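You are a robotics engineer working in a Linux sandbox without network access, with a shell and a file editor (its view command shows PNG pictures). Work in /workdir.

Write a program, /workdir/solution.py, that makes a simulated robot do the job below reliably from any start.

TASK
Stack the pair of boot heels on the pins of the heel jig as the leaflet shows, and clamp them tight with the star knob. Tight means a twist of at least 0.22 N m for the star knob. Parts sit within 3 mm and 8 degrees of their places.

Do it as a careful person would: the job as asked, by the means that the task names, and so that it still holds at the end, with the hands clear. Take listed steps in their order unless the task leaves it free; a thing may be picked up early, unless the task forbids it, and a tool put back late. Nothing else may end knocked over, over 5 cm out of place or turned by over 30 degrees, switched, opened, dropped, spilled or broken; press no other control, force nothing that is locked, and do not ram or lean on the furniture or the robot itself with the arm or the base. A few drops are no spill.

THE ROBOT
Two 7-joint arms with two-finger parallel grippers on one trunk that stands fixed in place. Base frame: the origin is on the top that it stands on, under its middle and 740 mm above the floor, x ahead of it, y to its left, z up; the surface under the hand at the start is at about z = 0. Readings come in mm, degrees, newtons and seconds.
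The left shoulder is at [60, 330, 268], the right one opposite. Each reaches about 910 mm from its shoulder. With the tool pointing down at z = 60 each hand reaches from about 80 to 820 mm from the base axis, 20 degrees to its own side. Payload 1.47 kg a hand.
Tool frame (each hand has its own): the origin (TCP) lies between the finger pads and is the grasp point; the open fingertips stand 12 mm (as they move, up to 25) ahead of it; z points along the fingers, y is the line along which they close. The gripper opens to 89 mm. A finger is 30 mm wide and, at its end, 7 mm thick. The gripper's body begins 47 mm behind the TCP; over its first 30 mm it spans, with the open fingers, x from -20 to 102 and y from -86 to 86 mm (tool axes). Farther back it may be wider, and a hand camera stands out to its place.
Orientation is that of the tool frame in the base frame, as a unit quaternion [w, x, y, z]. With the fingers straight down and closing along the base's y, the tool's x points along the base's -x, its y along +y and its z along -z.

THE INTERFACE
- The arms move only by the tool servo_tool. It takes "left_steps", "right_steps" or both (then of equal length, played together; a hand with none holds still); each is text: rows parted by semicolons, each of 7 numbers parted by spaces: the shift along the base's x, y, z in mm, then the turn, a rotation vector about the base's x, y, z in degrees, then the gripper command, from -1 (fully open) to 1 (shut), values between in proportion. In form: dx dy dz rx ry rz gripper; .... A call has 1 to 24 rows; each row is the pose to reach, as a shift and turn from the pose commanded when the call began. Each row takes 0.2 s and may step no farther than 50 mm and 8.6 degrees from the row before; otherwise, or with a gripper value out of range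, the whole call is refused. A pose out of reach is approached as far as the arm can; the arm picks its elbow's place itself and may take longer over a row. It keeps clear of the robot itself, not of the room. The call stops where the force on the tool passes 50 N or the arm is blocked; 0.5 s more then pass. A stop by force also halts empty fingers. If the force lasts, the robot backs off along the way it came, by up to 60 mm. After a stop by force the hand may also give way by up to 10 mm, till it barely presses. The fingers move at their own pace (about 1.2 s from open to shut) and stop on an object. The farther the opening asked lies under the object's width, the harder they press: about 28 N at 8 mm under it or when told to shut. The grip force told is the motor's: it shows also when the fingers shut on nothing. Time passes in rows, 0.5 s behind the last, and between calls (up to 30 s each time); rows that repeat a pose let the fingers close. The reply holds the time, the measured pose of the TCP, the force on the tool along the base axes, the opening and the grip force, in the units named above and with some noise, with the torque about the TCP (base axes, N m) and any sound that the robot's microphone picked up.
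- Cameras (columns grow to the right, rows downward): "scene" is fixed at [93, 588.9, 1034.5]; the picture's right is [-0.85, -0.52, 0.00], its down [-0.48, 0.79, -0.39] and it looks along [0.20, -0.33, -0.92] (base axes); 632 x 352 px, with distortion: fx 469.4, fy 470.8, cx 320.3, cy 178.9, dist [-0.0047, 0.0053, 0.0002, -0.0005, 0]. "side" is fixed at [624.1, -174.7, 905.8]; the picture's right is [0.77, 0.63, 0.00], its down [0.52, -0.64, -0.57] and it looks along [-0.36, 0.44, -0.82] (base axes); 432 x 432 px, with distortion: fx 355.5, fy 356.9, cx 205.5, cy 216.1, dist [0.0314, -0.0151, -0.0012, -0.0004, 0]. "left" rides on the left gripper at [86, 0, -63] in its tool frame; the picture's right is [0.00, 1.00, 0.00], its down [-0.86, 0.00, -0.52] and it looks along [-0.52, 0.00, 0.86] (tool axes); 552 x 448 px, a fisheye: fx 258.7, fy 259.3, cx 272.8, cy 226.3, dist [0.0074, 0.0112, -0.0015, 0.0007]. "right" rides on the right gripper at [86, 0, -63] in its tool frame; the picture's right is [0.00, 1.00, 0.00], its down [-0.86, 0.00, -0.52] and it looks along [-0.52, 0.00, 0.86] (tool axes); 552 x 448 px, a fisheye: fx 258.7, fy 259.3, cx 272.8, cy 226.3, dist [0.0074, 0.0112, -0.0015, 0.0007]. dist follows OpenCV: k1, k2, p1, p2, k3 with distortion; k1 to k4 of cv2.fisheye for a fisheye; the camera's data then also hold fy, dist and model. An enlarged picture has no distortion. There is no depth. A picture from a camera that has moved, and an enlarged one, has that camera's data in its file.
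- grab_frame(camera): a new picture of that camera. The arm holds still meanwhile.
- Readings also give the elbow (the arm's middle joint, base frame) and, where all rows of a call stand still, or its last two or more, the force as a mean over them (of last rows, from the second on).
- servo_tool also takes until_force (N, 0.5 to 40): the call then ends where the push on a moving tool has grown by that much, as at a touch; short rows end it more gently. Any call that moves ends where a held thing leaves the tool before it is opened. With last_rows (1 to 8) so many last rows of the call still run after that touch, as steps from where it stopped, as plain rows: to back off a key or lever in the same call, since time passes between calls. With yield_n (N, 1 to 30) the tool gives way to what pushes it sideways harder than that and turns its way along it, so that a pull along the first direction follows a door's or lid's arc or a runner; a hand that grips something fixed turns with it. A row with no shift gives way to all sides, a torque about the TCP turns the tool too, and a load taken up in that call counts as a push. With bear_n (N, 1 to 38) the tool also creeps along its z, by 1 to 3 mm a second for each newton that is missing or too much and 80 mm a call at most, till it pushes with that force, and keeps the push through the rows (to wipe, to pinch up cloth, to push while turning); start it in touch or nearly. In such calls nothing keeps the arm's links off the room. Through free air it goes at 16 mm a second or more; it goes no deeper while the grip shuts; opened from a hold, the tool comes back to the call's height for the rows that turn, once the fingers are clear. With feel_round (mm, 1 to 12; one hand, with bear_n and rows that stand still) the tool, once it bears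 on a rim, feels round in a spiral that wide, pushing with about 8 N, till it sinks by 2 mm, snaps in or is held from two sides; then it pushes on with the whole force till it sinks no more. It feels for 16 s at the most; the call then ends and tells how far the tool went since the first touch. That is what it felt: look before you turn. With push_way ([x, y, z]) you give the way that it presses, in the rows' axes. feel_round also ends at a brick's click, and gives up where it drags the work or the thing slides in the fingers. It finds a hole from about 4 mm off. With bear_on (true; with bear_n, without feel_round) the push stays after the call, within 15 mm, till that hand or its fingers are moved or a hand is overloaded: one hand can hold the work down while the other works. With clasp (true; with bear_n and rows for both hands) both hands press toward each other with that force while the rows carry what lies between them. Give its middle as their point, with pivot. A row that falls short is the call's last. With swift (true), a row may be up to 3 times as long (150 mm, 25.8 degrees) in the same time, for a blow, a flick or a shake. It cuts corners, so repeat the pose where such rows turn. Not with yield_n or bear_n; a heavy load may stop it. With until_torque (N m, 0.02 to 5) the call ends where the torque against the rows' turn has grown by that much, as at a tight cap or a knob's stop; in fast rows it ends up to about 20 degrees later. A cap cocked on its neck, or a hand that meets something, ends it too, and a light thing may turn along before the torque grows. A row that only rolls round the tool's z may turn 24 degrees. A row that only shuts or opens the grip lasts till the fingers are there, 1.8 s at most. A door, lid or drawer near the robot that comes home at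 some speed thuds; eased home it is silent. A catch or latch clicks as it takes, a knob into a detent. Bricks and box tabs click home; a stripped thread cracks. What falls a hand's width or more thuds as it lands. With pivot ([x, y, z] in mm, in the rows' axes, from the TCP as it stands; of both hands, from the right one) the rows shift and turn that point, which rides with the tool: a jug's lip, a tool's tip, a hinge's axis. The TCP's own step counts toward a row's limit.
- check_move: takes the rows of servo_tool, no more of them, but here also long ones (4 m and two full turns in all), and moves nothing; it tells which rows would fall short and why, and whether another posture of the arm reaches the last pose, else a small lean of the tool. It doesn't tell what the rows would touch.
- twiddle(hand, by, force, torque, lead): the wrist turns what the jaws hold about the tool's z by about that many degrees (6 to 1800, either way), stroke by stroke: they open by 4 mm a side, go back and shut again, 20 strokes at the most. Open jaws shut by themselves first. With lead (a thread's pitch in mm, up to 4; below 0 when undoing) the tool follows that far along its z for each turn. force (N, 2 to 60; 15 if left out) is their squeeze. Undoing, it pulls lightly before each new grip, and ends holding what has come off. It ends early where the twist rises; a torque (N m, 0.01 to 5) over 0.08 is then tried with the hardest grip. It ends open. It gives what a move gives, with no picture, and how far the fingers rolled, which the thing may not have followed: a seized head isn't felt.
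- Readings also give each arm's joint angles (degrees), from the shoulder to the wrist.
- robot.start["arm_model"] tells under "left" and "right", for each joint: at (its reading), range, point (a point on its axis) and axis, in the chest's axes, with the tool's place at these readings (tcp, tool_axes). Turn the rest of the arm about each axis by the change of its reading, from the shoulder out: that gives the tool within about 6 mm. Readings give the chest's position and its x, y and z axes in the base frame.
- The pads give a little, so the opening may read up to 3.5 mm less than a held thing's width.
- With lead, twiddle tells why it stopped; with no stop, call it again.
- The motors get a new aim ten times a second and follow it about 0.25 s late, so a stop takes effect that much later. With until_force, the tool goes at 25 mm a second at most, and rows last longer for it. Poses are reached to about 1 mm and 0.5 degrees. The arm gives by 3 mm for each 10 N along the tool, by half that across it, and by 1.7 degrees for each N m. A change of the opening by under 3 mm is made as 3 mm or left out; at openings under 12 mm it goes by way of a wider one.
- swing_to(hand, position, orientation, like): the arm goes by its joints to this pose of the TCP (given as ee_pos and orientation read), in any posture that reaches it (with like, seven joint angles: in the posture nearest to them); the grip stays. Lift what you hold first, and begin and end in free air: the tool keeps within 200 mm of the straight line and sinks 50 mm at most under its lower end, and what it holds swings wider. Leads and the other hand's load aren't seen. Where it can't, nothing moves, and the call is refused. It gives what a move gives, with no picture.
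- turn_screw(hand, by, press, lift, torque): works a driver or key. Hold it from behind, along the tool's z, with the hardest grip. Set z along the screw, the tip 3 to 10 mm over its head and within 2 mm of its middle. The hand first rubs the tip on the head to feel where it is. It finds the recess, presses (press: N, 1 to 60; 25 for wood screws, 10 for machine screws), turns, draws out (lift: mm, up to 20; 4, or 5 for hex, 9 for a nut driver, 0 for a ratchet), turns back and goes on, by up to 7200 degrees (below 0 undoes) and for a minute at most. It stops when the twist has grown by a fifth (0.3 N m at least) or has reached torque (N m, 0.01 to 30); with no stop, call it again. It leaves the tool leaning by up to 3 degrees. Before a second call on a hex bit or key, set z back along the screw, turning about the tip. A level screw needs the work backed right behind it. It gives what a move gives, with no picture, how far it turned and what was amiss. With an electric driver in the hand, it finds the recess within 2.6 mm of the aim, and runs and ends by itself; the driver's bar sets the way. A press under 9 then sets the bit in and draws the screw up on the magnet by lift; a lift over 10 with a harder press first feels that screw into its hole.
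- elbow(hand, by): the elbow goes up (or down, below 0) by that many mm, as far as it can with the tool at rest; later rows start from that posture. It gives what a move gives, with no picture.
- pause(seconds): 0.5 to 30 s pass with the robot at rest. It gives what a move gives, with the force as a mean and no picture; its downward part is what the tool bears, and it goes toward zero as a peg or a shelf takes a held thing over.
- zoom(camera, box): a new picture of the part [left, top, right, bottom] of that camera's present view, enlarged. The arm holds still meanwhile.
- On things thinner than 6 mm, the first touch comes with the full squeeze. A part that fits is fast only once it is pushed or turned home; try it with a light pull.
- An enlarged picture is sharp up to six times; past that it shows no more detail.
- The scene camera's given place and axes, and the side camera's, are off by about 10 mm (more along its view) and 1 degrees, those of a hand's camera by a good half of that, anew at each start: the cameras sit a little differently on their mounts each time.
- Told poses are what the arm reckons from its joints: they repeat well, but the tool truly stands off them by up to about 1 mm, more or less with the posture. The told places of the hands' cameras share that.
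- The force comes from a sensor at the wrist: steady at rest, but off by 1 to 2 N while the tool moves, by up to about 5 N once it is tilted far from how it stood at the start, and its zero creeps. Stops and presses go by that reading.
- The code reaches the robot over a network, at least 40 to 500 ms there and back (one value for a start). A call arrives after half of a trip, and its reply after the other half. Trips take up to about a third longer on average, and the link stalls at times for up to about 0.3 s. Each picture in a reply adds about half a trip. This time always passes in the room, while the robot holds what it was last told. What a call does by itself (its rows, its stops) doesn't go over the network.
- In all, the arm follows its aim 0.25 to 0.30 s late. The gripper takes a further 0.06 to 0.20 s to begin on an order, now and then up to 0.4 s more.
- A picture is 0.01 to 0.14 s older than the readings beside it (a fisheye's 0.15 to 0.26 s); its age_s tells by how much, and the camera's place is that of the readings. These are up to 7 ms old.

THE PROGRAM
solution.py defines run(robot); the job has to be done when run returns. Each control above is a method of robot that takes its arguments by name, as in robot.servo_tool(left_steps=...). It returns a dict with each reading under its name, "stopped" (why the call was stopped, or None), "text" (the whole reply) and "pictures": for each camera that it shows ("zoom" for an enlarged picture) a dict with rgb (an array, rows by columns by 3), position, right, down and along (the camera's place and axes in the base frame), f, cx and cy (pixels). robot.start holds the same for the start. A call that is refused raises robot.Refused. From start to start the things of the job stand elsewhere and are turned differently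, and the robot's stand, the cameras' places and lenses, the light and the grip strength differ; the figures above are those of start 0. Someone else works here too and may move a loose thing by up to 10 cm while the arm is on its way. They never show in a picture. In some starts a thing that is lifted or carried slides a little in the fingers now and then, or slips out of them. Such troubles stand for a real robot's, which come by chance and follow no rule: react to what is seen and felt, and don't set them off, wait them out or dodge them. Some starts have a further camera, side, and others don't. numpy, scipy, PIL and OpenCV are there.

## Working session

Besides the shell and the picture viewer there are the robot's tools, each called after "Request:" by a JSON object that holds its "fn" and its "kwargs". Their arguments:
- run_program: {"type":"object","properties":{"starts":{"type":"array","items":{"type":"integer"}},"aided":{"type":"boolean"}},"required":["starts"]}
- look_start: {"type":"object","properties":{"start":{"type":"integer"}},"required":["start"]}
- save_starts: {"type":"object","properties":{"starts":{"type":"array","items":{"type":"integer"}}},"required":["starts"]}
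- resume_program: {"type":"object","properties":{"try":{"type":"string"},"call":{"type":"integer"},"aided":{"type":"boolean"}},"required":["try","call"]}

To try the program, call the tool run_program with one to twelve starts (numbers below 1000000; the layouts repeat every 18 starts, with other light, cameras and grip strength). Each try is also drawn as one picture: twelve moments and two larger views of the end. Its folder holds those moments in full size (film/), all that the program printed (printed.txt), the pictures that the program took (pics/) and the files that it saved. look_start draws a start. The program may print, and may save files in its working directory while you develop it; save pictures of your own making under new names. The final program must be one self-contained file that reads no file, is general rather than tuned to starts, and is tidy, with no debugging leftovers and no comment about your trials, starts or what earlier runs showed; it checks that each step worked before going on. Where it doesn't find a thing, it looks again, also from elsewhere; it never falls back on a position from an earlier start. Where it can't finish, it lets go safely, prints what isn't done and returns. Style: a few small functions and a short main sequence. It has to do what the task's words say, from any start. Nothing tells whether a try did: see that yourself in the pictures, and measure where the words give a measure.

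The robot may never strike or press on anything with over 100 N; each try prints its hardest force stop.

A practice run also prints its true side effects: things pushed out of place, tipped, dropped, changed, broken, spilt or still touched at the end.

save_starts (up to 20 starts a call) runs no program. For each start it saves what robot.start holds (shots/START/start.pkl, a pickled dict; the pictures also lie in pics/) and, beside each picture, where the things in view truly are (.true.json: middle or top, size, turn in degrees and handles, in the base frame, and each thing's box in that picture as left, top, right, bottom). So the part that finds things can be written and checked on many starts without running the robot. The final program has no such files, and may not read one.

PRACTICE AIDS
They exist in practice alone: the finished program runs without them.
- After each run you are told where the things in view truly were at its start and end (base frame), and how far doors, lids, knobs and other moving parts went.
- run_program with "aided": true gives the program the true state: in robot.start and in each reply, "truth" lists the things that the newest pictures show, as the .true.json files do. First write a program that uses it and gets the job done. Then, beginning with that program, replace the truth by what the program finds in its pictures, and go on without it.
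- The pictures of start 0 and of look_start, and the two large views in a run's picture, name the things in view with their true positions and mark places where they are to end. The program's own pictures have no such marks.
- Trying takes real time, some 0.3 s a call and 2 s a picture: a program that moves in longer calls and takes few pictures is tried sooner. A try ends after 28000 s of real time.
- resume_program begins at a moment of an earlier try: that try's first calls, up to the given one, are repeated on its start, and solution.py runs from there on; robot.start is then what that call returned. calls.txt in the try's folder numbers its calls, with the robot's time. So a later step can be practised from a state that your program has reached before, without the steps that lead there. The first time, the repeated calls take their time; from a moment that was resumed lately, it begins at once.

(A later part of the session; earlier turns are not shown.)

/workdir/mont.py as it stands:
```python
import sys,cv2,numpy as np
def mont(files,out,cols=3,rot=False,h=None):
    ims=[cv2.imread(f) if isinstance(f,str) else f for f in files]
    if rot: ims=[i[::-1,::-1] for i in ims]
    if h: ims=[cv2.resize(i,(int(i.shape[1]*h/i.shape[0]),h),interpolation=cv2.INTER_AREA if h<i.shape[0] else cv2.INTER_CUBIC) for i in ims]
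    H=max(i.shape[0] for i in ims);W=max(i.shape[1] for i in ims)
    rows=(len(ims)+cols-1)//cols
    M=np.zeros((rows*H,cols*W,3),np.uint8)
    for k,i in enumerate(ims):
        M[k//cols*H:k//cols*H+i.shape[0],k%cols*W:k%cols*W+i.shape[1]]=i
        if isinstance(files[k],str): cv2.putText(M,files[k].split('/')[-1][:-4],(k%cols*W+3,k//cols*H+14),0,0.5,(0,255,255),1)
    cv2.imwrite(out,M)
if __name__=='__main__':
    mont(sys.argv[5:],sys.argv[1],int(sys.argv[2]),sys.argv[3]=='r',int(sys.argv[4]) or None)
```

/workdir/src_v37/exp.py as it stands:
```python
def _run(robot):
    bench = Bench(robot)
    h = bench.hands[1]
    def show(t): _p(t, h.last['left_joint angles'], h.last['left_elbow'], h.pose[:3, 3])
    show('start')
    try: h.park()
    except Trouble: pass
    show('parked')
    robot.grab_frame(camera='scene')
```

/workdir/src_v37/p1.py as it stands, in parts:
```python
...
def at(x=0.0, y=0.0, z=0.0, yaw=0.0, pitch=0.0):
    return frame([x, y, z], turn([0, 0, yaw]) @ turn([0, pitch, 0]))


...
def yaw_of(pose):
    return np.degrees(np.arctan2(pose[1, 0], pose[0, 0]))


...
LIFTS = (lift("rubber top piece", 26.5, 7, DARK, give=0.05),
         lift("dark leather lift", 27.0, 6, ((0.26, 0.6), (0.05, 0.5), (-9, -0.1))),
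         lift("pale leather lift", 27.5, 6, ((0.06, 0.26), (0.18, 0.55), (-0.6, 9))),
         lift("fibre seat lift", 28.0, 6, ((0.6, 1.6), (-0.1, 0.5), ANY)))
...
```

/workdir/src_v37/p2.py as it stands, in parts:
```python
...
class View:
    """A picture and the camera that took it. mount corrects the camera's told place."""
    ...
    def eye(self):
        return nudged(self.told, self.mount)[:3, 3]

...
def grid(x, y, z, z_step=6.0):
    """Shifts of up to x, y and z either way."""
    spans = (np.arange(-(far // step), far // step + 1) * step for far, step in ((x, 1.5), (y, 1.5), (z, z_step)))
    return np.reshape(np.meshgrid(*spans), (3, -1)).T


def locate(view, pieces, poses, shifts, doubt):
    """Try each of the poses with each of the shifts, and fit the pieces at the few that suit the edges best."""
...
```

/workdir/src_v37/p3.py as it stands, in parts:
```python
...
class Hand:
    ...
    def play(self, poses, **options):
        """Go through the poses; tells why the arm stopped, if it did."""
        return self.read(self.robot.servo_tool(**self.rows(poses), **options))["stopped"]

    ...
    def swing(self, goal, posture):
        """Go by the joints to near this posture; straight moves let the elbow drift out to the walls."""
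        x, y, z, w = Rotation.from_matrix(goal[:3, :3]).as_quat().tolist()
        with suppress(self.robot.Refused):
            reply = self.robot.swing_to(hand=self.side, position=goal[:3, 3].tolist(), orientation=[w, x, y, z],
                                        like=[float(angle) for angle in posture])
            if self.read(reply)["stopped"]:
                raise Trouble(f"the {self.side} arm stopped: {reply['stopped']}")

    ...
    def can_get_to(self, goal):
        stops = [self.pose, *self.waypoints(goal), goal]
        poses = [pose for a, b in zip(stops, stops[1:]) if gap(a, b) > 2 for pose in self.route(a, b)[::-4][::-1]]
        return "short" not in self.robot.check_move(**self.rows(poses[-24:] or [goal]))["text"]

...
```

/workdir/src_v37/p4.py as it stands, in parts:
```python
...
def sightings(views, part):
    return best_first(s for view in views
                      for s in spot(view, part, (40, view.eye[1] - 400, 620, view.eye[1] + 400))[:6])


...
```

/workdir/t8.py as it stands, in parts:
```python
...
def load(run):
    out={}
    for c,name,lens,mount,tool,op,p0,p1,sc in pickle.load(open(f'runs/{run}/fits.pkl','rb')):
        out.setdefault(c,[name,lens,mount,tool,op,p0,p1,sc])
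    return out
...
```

View /workdir/runs/038_start75/film.png

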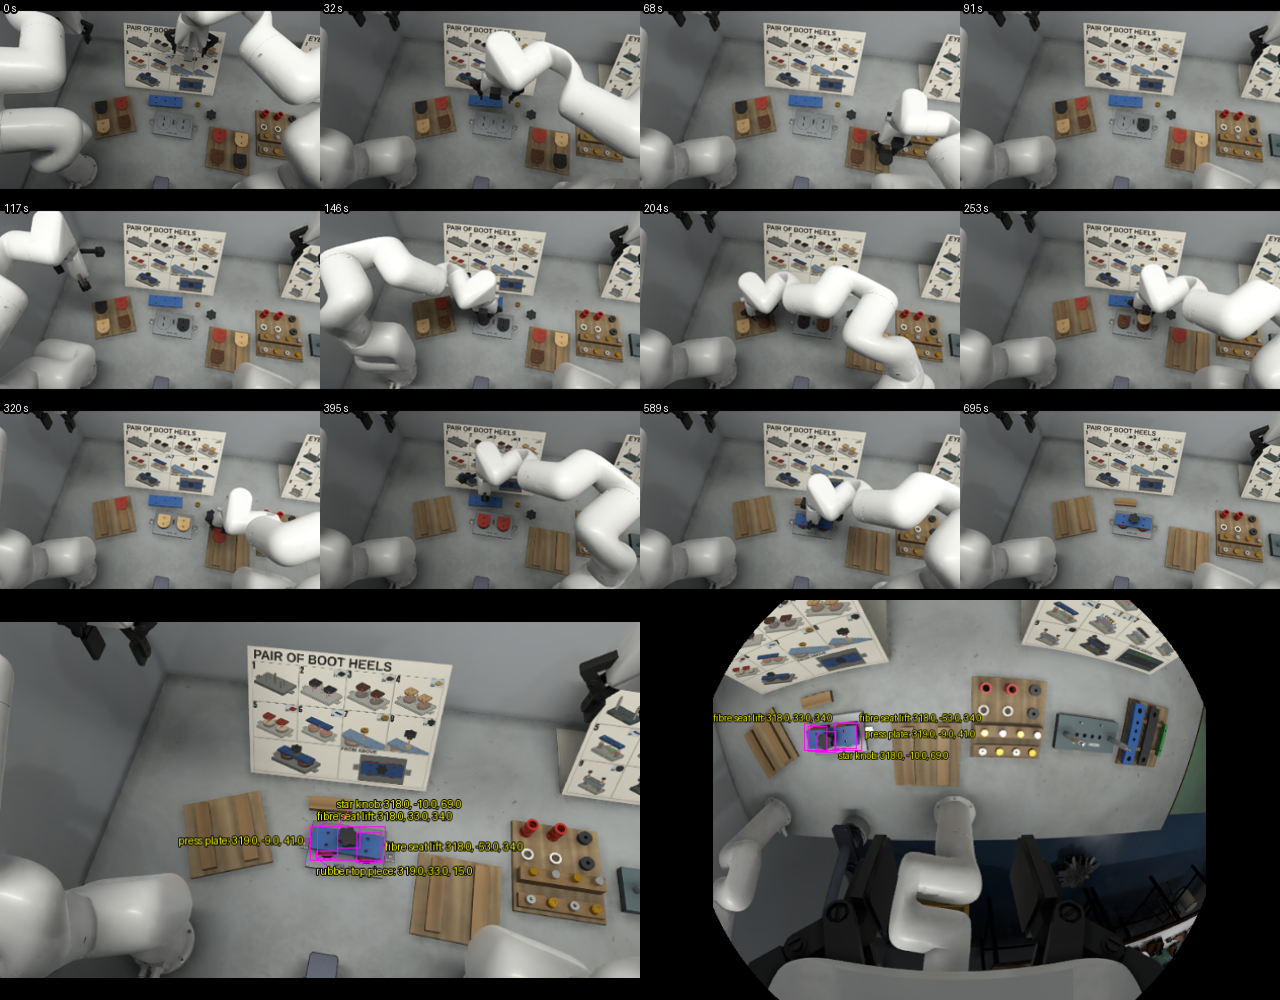

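Request:
{"fn": "run_program", "kwargs": {"starts": [84,85,86,87,88,89,90,91,92,93,94,95]}}

```text
start 84: the program ran to its end; ended at 725 s after 387 calls; force stops 0; side effects: none; picture: runs/039_start84/film.png
truly, at the start (base frame, mm): rubber top piece middle [367.0, 276.0, 25.0], turned -90.0 degrees; rubber top piece middle [258.0, -274.0, 25.0], turned -92.0 degrees; dark leather lift middle [280.0, 179.0, 24.0], turned -84.0 degrees; dark leather lift middle [265.0, -182.0, 24.0], turned -95.0 degrees; pale leather lift middle [275.0, 270.0, 24.0], turned -87.0 degrees; pale leather lift middle [349.0, -281.0, 24.0], turned -95.0 degrees; fibre seat lift middle [372.0, 184.0, 24.0], turned -87.0 degrees; fibre seat lift middle [356.0, -190.0, 24.0], turned -98.0 degrees; press plate middle [421.0, 25.0, 18.0], turned -86.0 degrees; brass spacer middle [535.0, -247.0, 5.0], turned -167.0 degrees; star knob middle [475.0, -322.0, 14.0], turned -144.0 degrees; lift board middle [323.0, 227.0, 11.0], turned -87.0 degrees; heel leaflet middle [596.0, 37.0, 133.0], turned -93.0 degrees; wooden block middle [421.0, 25.0, 7.0], turned -86.0 degrees; lift board middle [307.0, -232.0, 11.0], turned -95.0 degrees
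truly, at the end (base frame, mm): rubber top piece middle [319.0, 33.0, 16.0], turned -90.0 degrees; rubber top piece middle [319.0, -53.0, 15.0], turned -90.0 degrees; dark leather lift middle [319.0, 33.0, 22.0], turned -91.0 degrees; dark leather lift middle [319.0, -53.0, 22.0], turned -90.0 degrees; pale leather lift middle [319.0, 33.0, 28.0], turned -90.0 degrees; pale leather lift middle [318.0, -53.0, 28.0], turned -90.0 degrees; fibre seat lift middle [318.0, 33.0, 34.0], turned -90.0 degrees; fibre seat lift middle [318.0, -53.0, 34.0], turned -90.0 degrees; press plate middle [318.0, -10.0, 41.0], turned -90.0 degrees; brass spacer middle [319.0, -10.0, 50.0], turned 105.0 degrees; star knob middle [318.0, -10.0, 68.0], turned -8.0 degrees
Both heels are stacked and clamped tight.

start 85: the program ran to its end; ended at 713 s after 407 calls; force stops 0; side effects: none; picture: runs/039_start85/film.png
truly, at the start (base frame, mm): rubber top piece middle [313.0, 333.0, 25.0], turned -91.0 degrees; rubber top piece middle [220.0, -257.0, 25.0], turned -84.0 degrees; dark leather lift middle [224.0, 238.0, 24.0], turned -85.0 degrees; dark leather lift middle [215.0, -166.0, 24.0], turned -87.0 degrees; pale leather lift middle [221.0, 330.0, 24.0], turned -88.0 degrees; pale leather lift middle [312.0, -253.0, 24.0], turned -87.0 degrees; fibre seat lift middle [316.0, 241.0, 24.0], turned -88.0 degrees; fibre seat lift middle [307.0, -161.0, 24.0], turned -90.0 degrees; press plate middle [373.0, 78.0, 18.0], turned -95.0 degrees; brass spacer middle [194.0, -64.0, 5.0], turned 50.0 degrees; star knob middle [384.0, -48.0, 14.0], turned -56.0 degrees; heel leaflet middle [575.0, 8.0, 133.0], turned -87.0 degrees; wooden block middle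 [373.0, 78.0, 7.0], turned -95.0 degrees; lift board middle [268.0, 286.0, 11.0], turned -88.0 degrees; lift board middle [263.0, -209.0, 11.0], turned -87.0 degrees
truly, at the end (base frame, mm): rubber top piece middle [269.0, 83.0, 16.0], turned -90.0 degrees; rubber top piece middle [269.0, -3.0, 15.0], turned -90.0 degrees; dark leather lift middle [269.0, 83.0, 22.0], turned -90.0 degrees; dark leather lift middle [269.0, -3.0, 22.0], turned -90.0 degrees; pale leather lift middle [268.0, 83.0, 28.0], turned -90.0 degrees; pale leather lift middle [268.0, -3.0, 28.0], turned -90.0 degrees; fibre seat lift middle [268.0, 83.0, 34.0], turned -89.0 degrees; fibre seat lift middle [268.0, -3.0, 34.0], turned -90.0 degrees; press plate middle [268.0, 40.0, 41.0], turned -90.0 degrees; brass spacer middle [269.0, 39.0, 50.0], turned 37.0 degrees; star knob middle [268.0, 40.0, 68.0], turned -128.0 degrees
Both heels are stacked and clamped tight.

start 86: the program ran to its end; ended at 714 s after 383 calls; force stops 0; side effects: none; picture: runs/039_start86/film.png
truly, at the start (base frame, mm): rubber top piece middle [207.0, 210.0, 25.0], turned -79.0 degrees; rubber top piece middle [249.0, -340.0, 25.0], turned -88.0 degrees; dark leather lift middle [140.0, 98.0, 24.0], turned -73.0 degrees; dark leather lift middle [251.0, -248.0, 24.0], turned -91.0 degrees; pale leather lift middle [118.0, 187.0, 24.0], turned -76.0 degrees; pale leather lift middle [340.0, -342.0, 24.0], turned -91.0 degrees; fibre seat lift middle [229.0, 120.0, 24.0], turned -76.0 degrees; fibre seat lift middle [342.0, -250.0, 24.0], turned -94.0 degrees; press plate middle [367.0, -29.0, 18.0], turned -89.0 degrees; brass spacer middle [92.0, -52.0, 5.0], turned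 -138.0 degrees; star knob middle [369.0, -148.0, 14.0], turned 14.0 degrees; heel leaflet middle [579.0, -90.0, 133.0], turned -88.0 degrees; wooden block middle [367.0, -29.0, 7.0], turned -89.0 degrees; lift board middle [173.0, 154.0, 11.0], turned -76.0 degrees
truly, at the end (base frame, mm): rubber top piece middle [269.0, -17.0, 16.0], turned -90.0 degrees; rubber top piece middle [269.0, -103.0, 15.0], turned -90.0 degrees; dark leather lift middle [269.0, -17.0, 22.0], turned -90.0 degrees; dark leather lift middle [268.0, -103.0, 22.0], turned -89.0 degrees; pale leather lift middle [269.0, -17.0, 28.0], turned -90.0 degrees; pale leather lift middle [268.0, -103.0, 28.0], turned -89.0 degrees; fibre seat lift middle [268.0, -17.0, 34.0], turned -90.0 degrees; fibre seat lift middle [268.0, -103.0, 34.0], turned -90.0 degrees; press plate middle [268.0, -60.0, 41.0], turned -90.0 degrees; brass spacer middle [269.0, -61.0, 50.0], turned 175.0 degrees; star knob middle [268.0, -60.0, 68.0], turned -79.0 degrees
Both heels are stacked and clamped tight.

start 87: the program ran to its end; ended at 754 s after 393 calls; force stops 0; side effects: none; picture: runs/039_start87/film.png
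truly, at the start (base frame, mm): rubber top piece middle [324.0, 294.0, 25.0], turned -104.0 degrees; rubber top piece middle [291.0, -278.0, 25.0], turned -94.0 degrees; dark leather lift middle [216.0, 221.0, 24.0], turned -98.0 degrees; dark leather lift middle [303.0, -187.0, 24.0], turned -97.0 degrees; pale leather lift middle [234.0, 311.0, 24.0], turned -101.0 degrees; pale leather lift middle [382.0, -290.0, 24.0], turned -97.0 degrees; fibre seat lift middle [306.0, 204.0, 24.0], turned -101.0 degrees; fibre seat lift middle [394.0, -199.0, 24.0], turned -100.0 degrees; press plate middle [446.0, -38.0, 18.0], turned -110.0 degrees; brass spacer middle [420.0, 191.0, 5.0], turned 64.0 degrees; star knob middle [209.0, 46.0, 14.0], turned -140.0 degrees; heel leaflet middle [618.0, 15.0, 133.0], turned -87.0 degrees; wooden block middle [446.0, -38.0, 7.0], turned -110.0 degrees; lift board middle [270.0, 258.0, 11.0], turned -101.0 degrees; lift board middle [342.0, -238.0, 11.0], turned -97.0 degrees
truly, at the end (base frame, mm): rubber top piece middle [319.0, 33.0, 16.0], turned -90.0 degrees; rubber top piece middle [319.0, -53.0, 15.0], turned -90.0 degrees; dark leather lift middle [319.0, 33.0, 22.0], turned -91.0 degrees; dark leather lift middle [319.0, -53.0, 22.0], turned -90.0 degrees; pale leather lift middle [318.0, 33.0, 28.0], turned -91.0 degrees; pale leather lift middle [318.0, -53.0, 28.0], turned -90.0 degrees; fibre seat lift middle [318.0, 33.0, 34.0], turned -90.0 degrees; fibre seat lift middle [318.0, -53.0, 34.0], turned -90.0 degrees; press plate middle [319.0, -10.0, 41.0], turned -90.0 degrees; brass spacer middle [318.0, -10.0, 50.0], turned 74.0 degrees; star knob middle [318.0, -10.0, 68.0], turned -142.0 degrees
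Both heels are stacked and clamped tight.

start 88: the program ran to its end; ended at 674 s after 393 calls; force stops 0; side effects: none; picture: runs/039_start88/film.png
truly, at the start (base frame, mm): rubber top piece middle [313.0, 256.0, 25.0], turned -122.0 degrees; rubber top piece middle [249.0, -304.0, 25.0], turned -77.0 degrees; dark leather lift middle [188.0, 220.0, 24.0], turned -116.0 degrees; dark leather lift middle [233.0, -214.0, 24.0], turned -80.0 degrees; pale leather lift middle [232.0, 301.0, 24.0], turned -119.0 degrees; pale leather lift middle [339.0, -289.0, 24.0], turned -80.0 degrees; fibre seat lift middle [268.0, 176.0, 24.0], turned -119.0 degrees; fibre seat lift middle [323.0, -198.0, 24.0], turned -83.0 degrees; press plate middle [442.0, 108.0, 18.0], turned -96.0 degrees; brass spacer middle [242.0, -103.0, 5.0], turned 71.0 degrees; star knob middle [438.0, -132.0, 14.0], turned 14.0 degrees; heel leaflet middle [618.0, -29.0, 133.0], turned -93.0 degrees; wooden block middle [442.0, 108.0, 7.0], turned -96.0 degrees; lift board middle [286.0, -251.0, 11.0], turned -80.0 degrees; lift board middle [250.0, 238.0, 11.0], turned -119.0 degrees
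truly, at the end (base frame, mm): rubber top piece middle [319.0, 33.0, 16.0], turned -90.0 degrees; rubber top piece middle [319.0, -53.0, 15.0], turned -90.0 degrees; dark leather lift middle [319.0, 33.0, 22.0], turned -89.0 degrees; dark leather lift middle [319.0, -53.0, 22.0], turned -90.0 degrees; pale leather lift middle [319.0, 33.0, 28.0], turned -89.0 degrees; pale leather lift middle [318.0, -53.0, 28.0], turned -90.0 degrees; fibre seat lift middle [318.0, 33.0, 34.0], turned -89.0 degrees; fibre seat lift middle [318.0, -53.0, 34.0], turned -90.0 degrees; press plate middle [318.0, -10.0, 41.0], turned -89.0 degrees; brass spacer middle [319.0, -10.0, 50.0], turned 108.0 degrees; star knob middle [318.0, -10.0, 68.0], turned -129.0 degrees
Both heels are stacked and clamped tight.

start 89: the program ran to its end; ended at 709 s after 387 calls; force stops 0; side effects: none; picture: runs/039_start89/film.png
truly, at the start (base frame, mm): rubber top piece middle [290.0, 264.0, 25.0], turned -82.0 degrees; rubber top piece middle [262.0, -305.0, 25.0], turned -78.0 degrees; dark leather lift middle [217.0, 156.0, 24.0], turned -76.0 degrees; dark leather lift middle [248.0, -214.0, 24.0], turned -81.0 degrees; pale leather lift middle [199.0, 246.0, 24.0], turned -79.0 degrees; pale leather lift middle [353.0, -291.0, 24.0], turned -81.0 degrees; fibre seat lift middle [306.0, 173.0, 24.0], turned -79.0 degrees; fibre seat lift middle [339.0, -200.0, 24.0], turned -84.0 degrees; press plate middle [438.0, 4.0, 18.0], turned -110.0 degrees; brass spacer middle [140.0, -84.0, 5.0], turned 8.0 degrees; star knob middle [465.0, -134.0, 14.0], turned 45.0 degrees; heel leaflet middle [626.0, -29.0, 133.0], turned -91.0 degrees; wooden block middle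 [438.0, 4.0, 7.0], turned -110.0 degrees; lift board middle [252.0, 210.0, 11.0], turned -79.0 degrees; lift board middle [300.0, -252.0, 11.0], turned -81.0 degrees
truly, at the end (base frame, mm): rubber top piece middle [319.0, 33.0, 16.0], turned -90.0 degrees; rubber top piece middle [319.0, -53.0, 15.0], turned -90.0 degrees; dark leather lift middle [319.0, 33.0, 22.0], turned -90.0 degrees; dark leather lift middle [319.0, -53.0, 22.0], turned -90.0 degrees; pale leather lift middle [319.0, 33.0, 28.0], turned -90.0 degrees; pale leather lift middle [318.0, -53.0, 28.0], turned -92.0 degrees; fibre seat lift middle [318.0, 33.0, 34.0], turned -90.0 degrees; fibre seat lift middle [318.0, -53.0, 34.0], turned -92.0 degrees; press plate middle [318.0, -11.0, 41.0], turned -90.0 degrees; brass spacer middle [319.0, -11.0, 50.0], turned -4.0 degrees; star knob middle [318.0, -10.0, 68.0], turned -130.0 degrees
Both heels are stacked and clamped tight.

start 90: the program ran to its end; ended at 876 s after 417 calls; force stops 0; side effects: none; picture: runs/039_start90/film.png
truly, at the start (base frame, mm): rubber top piece middle [264.0, 489.0, 25.0], turned -75.0 degrees; rubber top piece middle [166.0, -65.0, 25.0], turned -96.0 degrees; dark leather lift middle [206.0, 372.0, 24.0], turned -69.0 degrees; dark leather lift middle [181.0, 26.0, 24.0], turned -99.0 degrees; pale leather lift middle [176.0, 460.0, 24.0], turned -72.0 degrees; pale leather lift middle [257.0, -80.0, 24.0], turned -99.0 degrees; fibre seat lift middle [292.0, 401.0, 24.0], turned -72.0 degrees; fibre seat lift middle [271.0, 11.0, 24.0], turned -102.0 degrees; press plate middle [428.0, 125.0, 18.0], turned -120.0 degrees; brass spacer middle [487.0, -88.0, 5.0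], turned 70.0 degrees; star knob middle [423.0, 280.0, 14.0], turned -68.0 degrees; wooden block middle [428.0, 125.0, 7.0], turned -120.0 degrees; die spring middle [421.0, -202.0, 31.0], turned 90.0 degrees; heel leaflet middle [621.0, 245.0, 133.0], turned -91.0 degrees; hook punch middle [315.0, -202.0, 31.0], turned 90.0 degrees; nylon collar middle [365.0, -202.0, 14.0], turned 90.0 degrees
truly, at the end (base frame, mm): rubber top piece middle [319.0, 233.0, 16.0], turned -90.0 degrees; rubber top piece middle [319.0, 147.0, 15.0], turned -90.0 degrees; dark leather lift middle [319.0, 233.0, 22.0], turned -91.0 degrees; dark leather lift middle [319.0, 147.0, 22.0], turned -90.0 degrees; pale leather lift middle [318.0, 233.0, 28.0], turned -91.0 degrees; pale leather lift middle [318.0, 147.0, 28.0], turned -90.0 degrees; fibre seat lift middle [318.0, 233.0, 34.0], turned -91.0 degrees; fibre seat lift middle [318.0, 147.0, 34.0], turned -90.0 degrees; press plate middle [319.0, 190.0, 41.0], turned -90.0 degrees; brass spacer middle [319.0, 190.0, 50.0], turned -45.0 degrees; star knob middle [318.0, 190.0, 68.0], turned 105.0 degrees
Both heels are stacked and clamped tight.

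start 91: the program ran to its end; ended at 805 s after 416 calls; force stops 0; side effects: none; picture: runs/039_start91/film.png
truly, at the start (base frame, mm): rubber top piece middle [271.0, 580.0, 25.0], turned -105.0 degrees; rubber top piece middle [251.0, 19.0, 25.0], turned -79.0 degrees; dark leather lift middle [162.0, 509.0, 24.0], turned -99.0 degrees; dark leather lift middle [238.0, 110.0, 24.0], turned -82.0 degrees; pale leather lift middle [181.0, 599.0, 24.0], turned -102.0 degrees; pale leather lift middle [342.0, 32.0, 24.0], turned -82.0 degrees; fibre seat lift middle [252.0, 490.0, 24.0], turned -102.0 degrees; fibre seat lift middle [328.0, 123.0, 24.0], turned -85.0 degrees; press plate middle [393.0, 430.0, 18.0], turned -69.0 degrees; brass spacer middle [224.0, 395.0, 5.0], turned 86.0 degrees; star knob middle [547.0, 52.0, 14.0], turned 177.0 degrees; die spring middle [421.0, -102.0, 31.0], turned 90.0 degrees; nylon collar middle [365.0, -102.0, 14.0], turned 90.0 degrees; hook punch middle [315.0, -102.0, 31.0], turned 90.0 degrees; die spring middle [421.0, -162.0, 31.0], turned 90.0 degrees; lift board middle [289.0, 71.0, 11.0], turned -82.0 degrees
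truly, at the end (base frame, mm): rubber top piece middle [319.0, 333.0, 16.0], turned -90.0 degrees; rubber top piece middle [319.0, 247.0, 15.0], turned -90.0 degrees; dark leather lift middle [319.0, 333.0, 22.0], turned -90.0 degrees; dark leather lift middle [319.0, 247.0, 22.0], turned -89.0 degrees; pale leather lift middle [318.0, 333.0, 28.0], turned -89.0 degrees; pale leather lift middle [318.0, 247.0, 28.0], turned -89.0 degrees; fibre seat lift middle [318.0, 333.0, 34.0], turned -90.0 degrees; fibre seat lift middle [318.0, 247.0, 34.0], turned -90.0 degrees; press plate middle [317.0, 291.0, 41.0], turned -89.0 degrees; brass spacer middle [317.0, 290.0, 50.0], turned 67.0 degrees; star knob middle [318.0, 290.0, 68.0], turned -16.0 degrees
Both heels are stacked and clamped tight.

start 92: the program ran to its end; ended at 710 s after 385 calls; force stops 0; side effects: none; picture: runs/039_start92/film.png
truly, at the start (base frame, mm): rubber top piece middle [263.0, 203.0, 25.0], turned -102.0 degrees; rubber top piece middle [260.0, -331.0, 25.0], turned -82.0 degrees; dark leather lift middle [158.0, 127.0, 24.0], turned -96.0 degrees; dark leather lift middle [251.0, -239.0, 24.0], turned -85.0 degrees; pale leather lift middle [171.0, 217.0, 24.0], turned -99.0 degrees; pale leather lift middle [351.0, -323.0, 24.0], turned -85.0 degrees; fibre seat lift middle [248.0, 112.0, 24.0], turned -99.0 degrees; fibre seat lift middle [343.0, -231.0, 24.0], turned -88.0 degrees; press plate middle [381.0, 13.0, 18.0], turned -68.0 degrees; brass spacer middle [116.0, -107.0, 5.0], turned -160.0 degrees; star knob middle [136.0, -26.0, 14.0], turned -125.0 degrees; heel leaflet middle [574.0, -60.0, 133.0], turned -88.0 degrees; wooden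 block middle [381.0, 13.0, 7.0], turned -68.0 degrees; lift board middle [301.0, -281.0, 11.0], turned -85.0 degrees; lift board middle [210.0, 165.0, 11.0], turned -99.0 degrees
truly, at the end (base frame, mm): rubber top piece middle [269.0, -17.0, 16.0], turned -90.0 degrees; rubber top piece middle [269.0, -103.0, 15.0], turned -90.0 degrees; dark leather lift middle [269.0, -17.0, 22.0], turned -90.0 degrees; dark leather lift middle [269.0, -103.0, 22.0], turned -90.0 degrees; pale leather lift middle [268.0, -17.0, 28.0], turned -89.0 degrees; pale leather lift middle [268.0, -103.0, 28.0], turned -90.0 degrees; fibre seat lift middle [268.0, -17.0, 34.0], turned -91.0 degrees; fibre seat lift middle [268.0, -103.0, 34.0], turned -90.0 degrees; press plate middle [269.0, -60.0, 41.0], turned -90.0 degrees; brass spacer middle [269.0, -60.0, 50.0], turned 134.0 degrees; star knob middle [268.0, -60.0, 68.0], turned 155.0 degrees
Both heels are stacked and clamped tight.

start 93: the program ran to its end; ended at 781 s after 400 calls; force stops 0; side effects: none; picture: runs/039_start93/film.png
truly, at the start (base frame, mm): rubber top piece middle [340.0, 322.0, 25.0], turned -71.0 degrees; rubber top piece middle [196.0, -300.0, 25.0], turned -89.0 degrees; dark leather lift middle [289.0, 203.0, 24.0], turned -65.0 degrees; dark leather lift middle [200.0, -208.0, 24.0], turned -92.0 degrees; pale leather lift middle [254.0, 288.0, 24.0], turned -68.0 degrees; pale leather lift middle [288.0, -304.0, 24.0], turned -92.0 degrees; fibre seat lift middle [374.0, 237.0, 24.0], turned -68.0 degrees; fibre seat lift middle [291.0, -212.0, 24.0], turned -95.0 degrees; press plate middle [421.0, 41.0, 18.0], turned -86.0 degrees; brass spacer middle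 [434.0, -108.0, 5.0], turned 105.0 degrees; star knob middle [386.0, -171.0, 14.0], turned 179.0 degrees; heel leaflet middle [581.0, 39.0, 133.0], turned -88.0 degrees; wooden block middle [421.0, 41.0, 7.0], turned -86.0 degrees; lift board middle [314.0, 262.0, 11.0], turned -68.0 degrees; lift board middle [243.0, -256.0, 11.0], turned -92.0 degrees
truly, at the end (base frame, mm): rubber top piece middle [319.0, 33.0, 16.0], turned -90.0 degrees; rubber top piece middle [319.0, -53.0, 15.0], turned -90.0 degrees; dark leather lift middle [319.0, 33.0, 22.0], turned -90.0 degrees; dark leather lift middle [319.0, -53.0, 22.0], turned -90.0 degrees; pale leather lift middle [318.0, 33.0, 28.0], turned -90.0 degrees; pale leather lift middle [318.0, -53.0, 28.0], turned -90.0 degrees; fibre seat lift middle [318.0, 33.0, 34.0], turned -90.0 degrees; fibre seat lift middle [318.0, -53.0, 34.0], turned -90.0 degrees; press plate middle [318.0, -10.0, 41.0], turned -90.0 degrees; brass spacer middle [318.0, -10.0, 50.0], turned 20.0 degrees; star knob middle [318.0, -10.0, 68.0], turned 171.0 degrees
Both heels are stacked and clamped tight.

start 94: the program ran to its end; ended at 1185 s after 719 calls; force stops 0; side effects: none; picture: runs/039_start94/film.png
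truly, at the start (base frame, mm): rubber top piece middle [326.0, 260.0, 25.0], turned -101.0 degrees; rubber top piece middle [256.0, -321.0, 25.0], turned -96.0 degrees; dark leather lift middle [221.0, 182.0, 24.0], turned -95.0 degrees; dark leather lift middle [269.0, -230.0, 24.0], turned -99.0 degrees; pale leather lift middle [234.0, 273.0, 24.0], turned -98.0 degrees; pale leather lift middle [346.0, -335.0, 24.0], turned -99.0 degrees; fibre seat lift middle [312.0, 169.0, 24.0], turned -98.0 degrees; fibre seat lift middle [360.0, -244.0, 24.0], turned -102.0 degrees; press plate middle [387.0, -35.0, 18.0], turned -88.0 degrees; brass spacer middle [164.0, -178.0, 5.0], turned -57.0 degrees; star knob middle [117.0, 58.0, 14.0], turned 27.0 degrees; heel leaflet middle [549.0, -103.0, 133.0], turned -90.0 degrees; wooden block middle [387.0, -35.0, 7.0], turned -88.0 degrees; lift board middle [273.0, 221.0, 11.0], turned -98.0 degrees
truly, at the end (base frame, mm): rubber top piece middle [269.0, -17.0, 16.0], turned -90.0 degrees; rubber top piece middle [269.0, -103.0, 16.0], turned -90.0 degrees; dark leather lift middle [269.0, -17.0, 22.0], turned -90.0 degrees; dark leather lift middle [269.0, -103.0, 22.0], turned -90.0 degrees; pale leather lift middle [270.0, 312.0, 13.0], turned -105.0 degrees; pale leather lift middle [268.0, -103.0, 28.0], turned -90.0 degrees; fibre seat lift middle [312.0, 169.0, 24.0], turned -98.0 degrees; fibre seat lift middle [360.0, -244.0, 24.0], turned -102.0 degrees; press plate middle [387.0, -35.0, 18.0], turned -88.0 degrees; brass spacer middle [164.0, -178.0, 5.0], turned -57.0 degrees; star knob middle [117.0, 58.0, 14.0], turned 27.0 degrees
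Looking again: the right arm stopped: stopped in row 4 (right hand): the held thing left the tool; the commanded pose is now the measured one.
Looking again: the right arm stopped: stopped in row 4 (right hand): the held thing left the tool; the commanded pose is now the measured one.
Looking again: the pale leather lift is not where it was seen.
Looking again: the heel jig does not show clearly.
Looking again: the pale leather lift is not where it was seen.
Looking again: the pale leather lift is not where it was seen.
Looking again: the pale leather lift is not where it was seen.
Looking again: the pale leather lift is not where it was seen.
Looking again: the pale leather lift is not where it was seen.
Looking again: something is in the way above the pale leather lift.
Looking again: the pale leather lift is not where it was seen.
Looking again: the pale leather lift is not where it was seen.
Stopped: the pale leather lift could not be put in its place. Still to do: put on the pale leather lift, put on the fibre seat lift, put on the fibre seat lift, put on the press plate, put on the brass spacer, put on the star knob, tighten the star knob.

start 95: the program ran to its end; ended at 762 s after 439 calls; force stops 0; side effects: none; picture: runs/039_start95/film.png
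truly, at the start (base frame, mm): rubber top piece middle [303.0, 349.0, 25.0], turned -90.0 degrees; rubber top piece middle [173.0, -207.0, 25.0], turned -82.0 degrees; dark leather lift middle [217.0, 252.0, 24.0], turned -84.0 degrees; dark leather lift middle [164.0, -116.0, 24.0], turned -85.0 degrees; pale leather lift middle [211.0, 344.0, 24.0], turned -87.0 degrees; pale leather lift middle [264.0, -200.0, 24.0], turned -85.0 degrees; fibre seat lift middle [308.0, 258.0, 24.0], turned -87.0 degrees; fibre seat lift middle [256.0, -108.0, 24.0], turned -88.0 degrees; press plate middle [427.0, 119.0, 18.0], turned -112.0 degrees; brass spacer middle [507.0, -156.0, 5.0], turned -145.0 degrees; star knob middle [357.0, -56.0, 14.0], turned 123.0 degrees; heel leaflet middle [619.0, 105.0, 133.0], turned -91.0 degrees; wooden block middle [427.0, 119.0, 7.0], turned -112.0 degrees; lift board middle [260.0, 301.0, 11.0], turned -87.0 degrees; lift board middle [214.0, -158.0, 11.0], turned -85.0 degrees
truly, at the end (base frame, mm): rubber top piece middle [319.0, 133.0, 16.0], turned -90.0 degrees; rubber top piece middle [319.0, 47.0, 15.0], turned -90.0 degrees; dark leather lift middle [318.0, 133.0, 22.0], turned -90.0 degrees; dark leather lift middle [319.0, 47.0, 22.0], turned -90.0 degrees; pale leather lift middle [318.0, 133.0, 28.0], turned -90.0 degrees; pale leather lift middle [319.0, 47.0, 28.0], turned -90.0 degrees; fibre seat lift middle [318.0, 133.0, 34.0], turned -90.0 degrees; fibre seat lift middle [318.0, 47.0, 34.0], turned -91.0 degrees; press plate middle [318.0, 89.0, 41.0], turned -90.0 degrees; brass spacer middle [318.0, 89.0, 50.0], turned 50.0 degrees; star knob middle [318.0, 90.0, 68.0], turned 52.0 degrees
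Looking again: the brass spacer is not where it was seen.
Both heels are stacked and clamped tight.
```

```bash
cd /workdir && d=runs/039_start94; grep -n "" $d/calls.txt | sed -n '150,340p' | awk '{printf "%s:%s ", $1, $4}' | sed -E 's/[0-9]+:([0-9]+):/\1 /g; s/servo_tool/s/g; s/grab_frame/GF/g; s/swing_to/sw/g; s/check_move/ck/g; s/pause/p/g' ; echo; ls $d/pics | grep zoom.png | tr '\n' ' ' | sed 's/_zoom.png//g'
```

```text
150 ck 151 sw 152 s 153 p 154 zoom 155 s 156 p 157 zoom 158 s 159 s 160 s 161 s 162 s 163 s 164 s 165 s 166 s 167 p 168 zoom 169 s 170 p 171 zoom 172 s 173 s 174 s 175 s 176 s 177 s 178 s 179 s 180 p 181 zoom 182 ck 183 sw 184 s 185 p 186 zoom 187 s 188 p 189 zoom 190 s 191 s 192 s 193 s 194 s 195 p 196 s 197 sw 198 p 199 zoom 200 sw 201 p 202 zoom 203 sw 204 s 205 GF 206 sw 207 GF 208 sw 209 GF 210 sw 211 GF 212 sw 213 GF 214 sw 215 GF 216 ck 217 sw 218 s 219 p 220 zoom 221 s 222 p 223 zoom 224 s 225 s 226 s 227 s 228 p 229 s 230 sw 231 p 232 zoom 233 sw 234 p 235 zoom 236 sw 237 s 238 s 239 GF 240 s 241 sw 242 s 243 GF 244 s 245 sw 246 s 247 GF 248 s 249 sw 250 s 251 GF 252 s 253 sw 254 s 255 GF 256 s 257 sw 258 s 259 GF 260 s 261 sw 262 GF 263 sw 264 GF 265 sw 266 GF 267 sw 268 GF 269 sw 270 GF 271 sw 272 GF 273 ck 274 sw 275 s 276 s 277 p 278 zoom 279 p 280 s 281 sw 282 p 283 zoom 284 sw 285 p 286 zoom 287 sw 288 s 289 GF 290 sw 291 GF 292 sw 293 GF 294 sw 295 GF 296 sw 297 GF 298 sw 299 GF 300 sw 301 s 302 GF 303 s 304 sw 305 s 306 GF 307 s 308 sw 309 s 310 GF 311 s 312 sw 313 s 314 GF 315 s 316 sw 317 s 318 GF 319 s 320 sw 321 s 322 GF 323 s 324 sw 325 sw 326 p 327 zoom 328 sw 329 p 330 zoom 331 sw 332 p 333 zoom 334 sw 335 p 336 zoom 337 p 338 sw 339 sw 340 GF 
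020 024 027 031 035 041 046 060 063 074 081 086 099 102 110 116 121 131 134 145 150 155 163 166 177 183 186 199 202 213 218 222 233 236 256 259 269 272 318 324 327 371 374 377 380 414 418 423 426 470 475 478 521 526 531 534 564 567 570 573 577 583 627 631 635 680 686 723 727 731 775 
```

```bash
cd /workdir && d=runs/039_start94/pics; python mont.py v/m.png 5 n 280 $(for k in 199 202 213 218 222 233 236 256 259 318 371 374 377 380 414 418 470 521 627 631; do echo $d/${k}_zoom.png; done)
```

```text
(no output)
```

View /workdir/v/m.png

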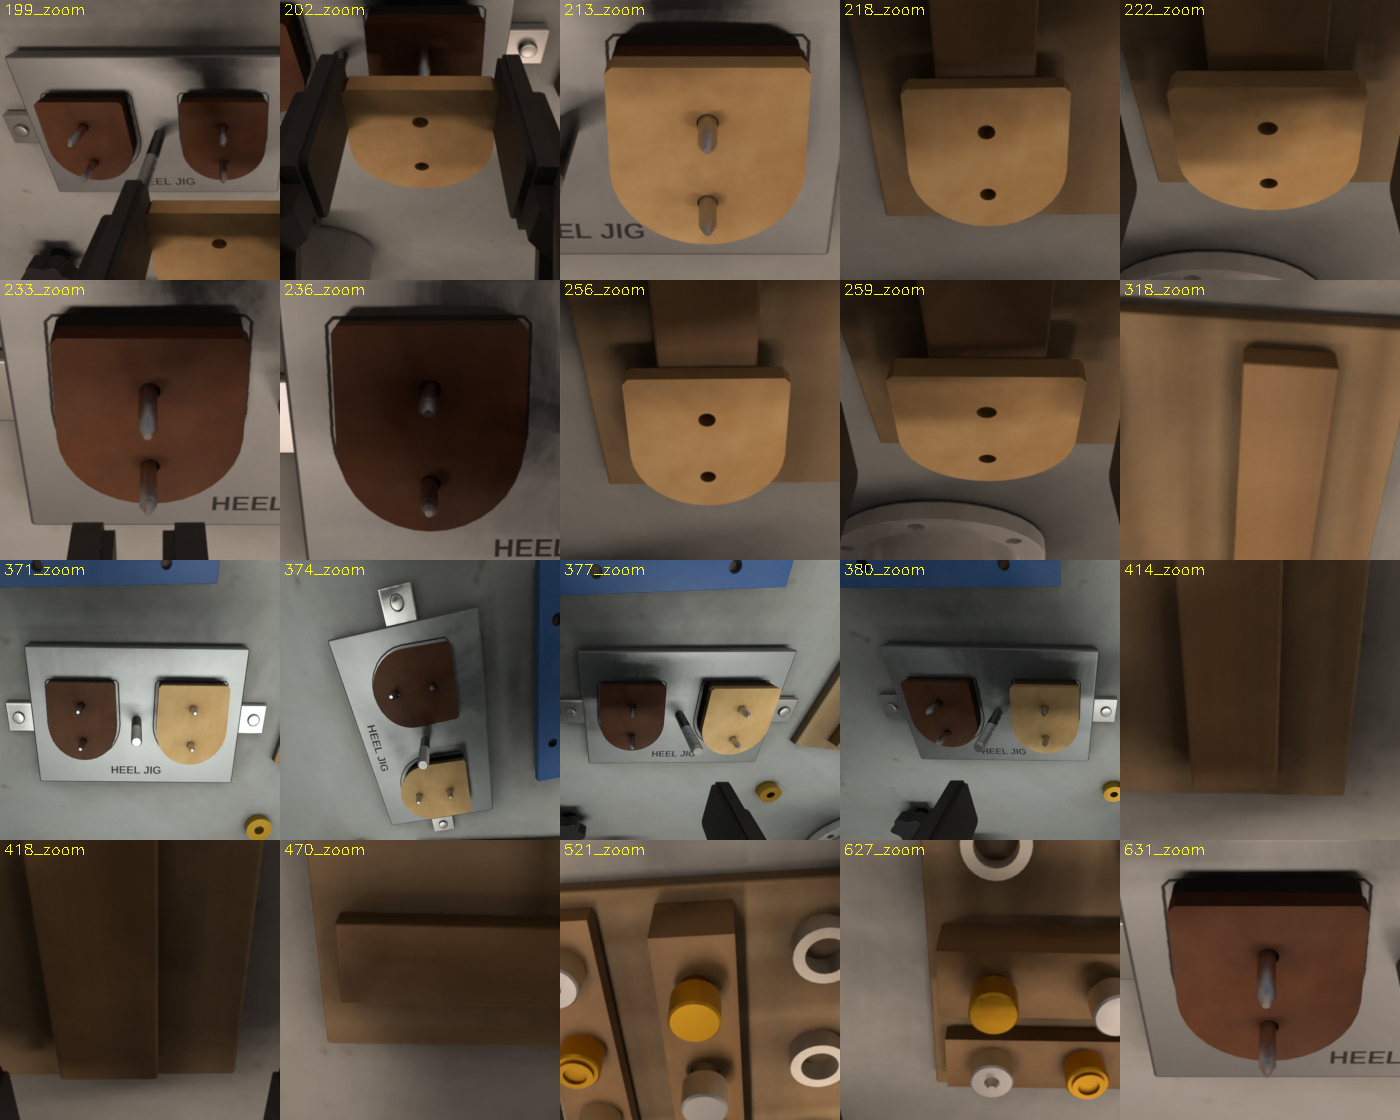

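View /workdir/runs/039_start94/film.png

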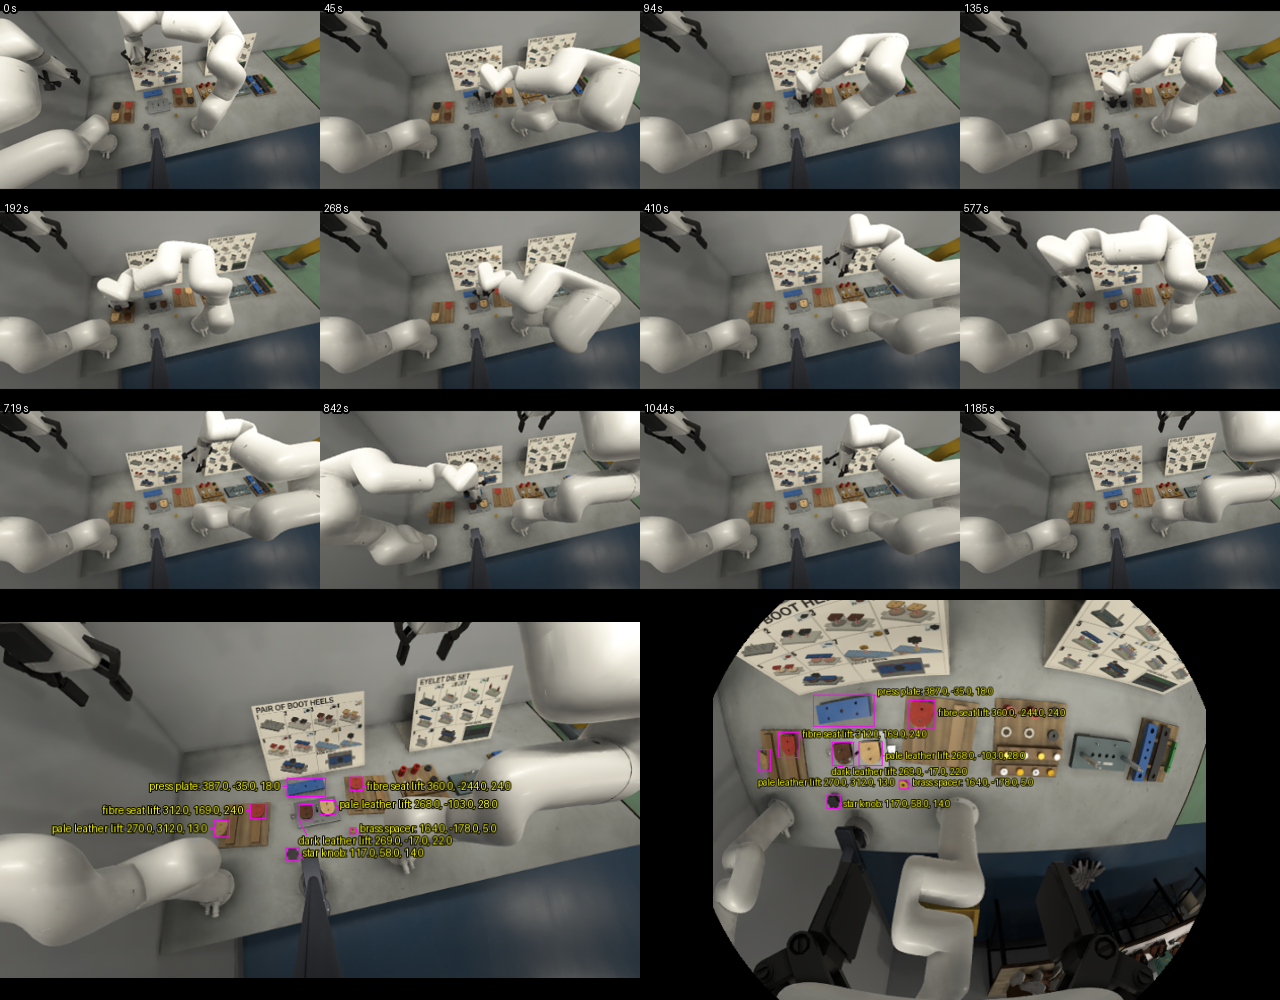

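```bash
cd /workdir && cat > t16.py <<'E'
import json,glob,cv2,numpy as np,solution as S
def V(f):
    j=json.load(open(f[:-4]+'.json')); j['rgb']=cv2.imread(f)[:,:,::-1]; return S.View(j)
if __name__=='__main__':
    d='runs/039_start94/pics/'; P=S.LIFTS[2]
    for f in sorted(glob.glob(d+'*_right.png')):
        k=int(f.split('/')[-1][:3])
        if not 275<k<470: continue
        v=V(f)
        if v.eye[1]<-50: continue
        print(k,v.eye.round(),[(round(float(s.score),2),s.pose[:2,3].round().tolist(),round(S.yaw_of(s.pose))) for s in S.sightings([v],P) if s.pose[1,3]>200])
    pieces=[(S.LIFTS[1],S.at(0,43,19)),(S.LIFTS[2],S.at(0,-43,25))]; jig=S.at(268.5,-60)
    for k in (371,374,377,380,564,567,570,573,577):
        v=V(d+'%d_zoom.png'%k); print(k,round(S.locate(v,pieces,[jig@S.at(yaw=y) for y in (0,-3,3)],S.grid(24,24,8,8),(5,5,5,1,1,2)).score,2))
E
python t16.py; d=runs/039_start94/pics; python mont.py v/m.png 4 n 300 $(ls $d/3[01]?_right.png | tail -2) $d/680_zoom.png $d/686_zoom.png $d/583_zoom.png $d/723_zoom.png $d/775_zoom.png $d/627_zoom.png
```

```text
289 [380. -12. 353.] []
293 [380. 218. 353.] [(0.52, [272.0, 302.0], -5), (0.43, [230.0, 258.0], 173), (0.37, [332.0, 270.0], 173)]
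298 [424.  86. 352.] [(0.47, [232.0, 280.0], 169), (0.42, [344.0, 268.0], -9), (0.41, [226.0, 236.0], 173), (0.35, [334.0, 222.0], -9)]
308 [331. -14. 353.] []
310 [331. 217. 353.] [(0.47, [270.0, 313.0], -18), (0.41, [228.0, 259.0], 173), (0.39, [336.0, 253.0], -9)]
312 [375.  85. 352.] [(0.46, [232.0, 281.0], 173), (0.45, [224.0, 227.0], 173), (0.44, [342.0, 267.0], -9)]
336 [281. -13. 353.] []
339 [281. 216. 352.] [(0.47, [270.0, 312.0], -18), (0.42, [220.0, 288.0], -91), (0.4, [224.0, 260.0], 173)]
341 [324.  86. 353.] [(0.51, [230.0, 280.0], 169), (0.45, [342.0, 264.0], 82), (0.43, [222.0, 228.0], 173)]
357 [381. -12. 352.] []
361 [381. 216. 352.] [(0.5, [272.0, 302.0], -9), (0.44, [230.0, 258.0], 173), (0.37, [334.0, 270.0], 173)]
365 [424.  86. 353.] [(0.47, [232.0, 280.0], 169), (0.42, [344.0, 268.0], -9), (0.41, [226.0, 236.0], 173)]
391 [331. -13. 353.] []
393 [331. 217. 353.] [(0.46, [272.0, 313.0], -18), (0.41, [228.0, 259.0], 173), (0.39, [338.0, 251.0], -9)]
395 [374.  86. 352.] [(0.49, [232.0, 280.0], 169), (0.43, [222.0, 228.0], 173), (0.43, [340.0, 266.0], -9)]
403 [281. -14. 353.] []
405 [280. 216. 353.] [(0.46, [270.0, 312.0], -18), (0.4, [224.0, 260.0], 173), (0.4, [220.0, 288.0], -91)]
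408 [324.  85. 352.] [(0.52, [228.0, 281.0], 169), (0.46, [340.0, 265.0], 159), (0.43, [222.0, 227.0], 173), (0.41, [270.0, 317.0], -18)]
443 [381. -13. 353.] []
447 [381. 216. 352.] [(0.5, [272.0, 302.0], -9), (0.42, [230.0, 258.0], 173), (0.39, [344.0, 268.0], 173)]
451 [424.  85. 353.] [(0.46, [232.0, 281.0], 169), (0.44, [344.0, 267.0], -9), (0.41, [226.0, 235.0], 173), (0.4, [276.0, 305.0], -18)]
461 [331. -15. 353.] []
463 [331. 217. 353.] [(0.46, [270.0, 313.0], -18), (0.43, [228.0, 259.0], 173), (0.39, [336.0, 251.0], -9)]
465 [374.  85. 352.] [(0.5, [232.0, 281.0], 173), (0.44, [340.0, 267.0], -9), (0.44, [224.0, 227.0], 173)]
371 0.8
374 0.8
377 0.82
380 0.66
564 0.79
567 0.8
570 0.84
573 0.65
577 0.74
```

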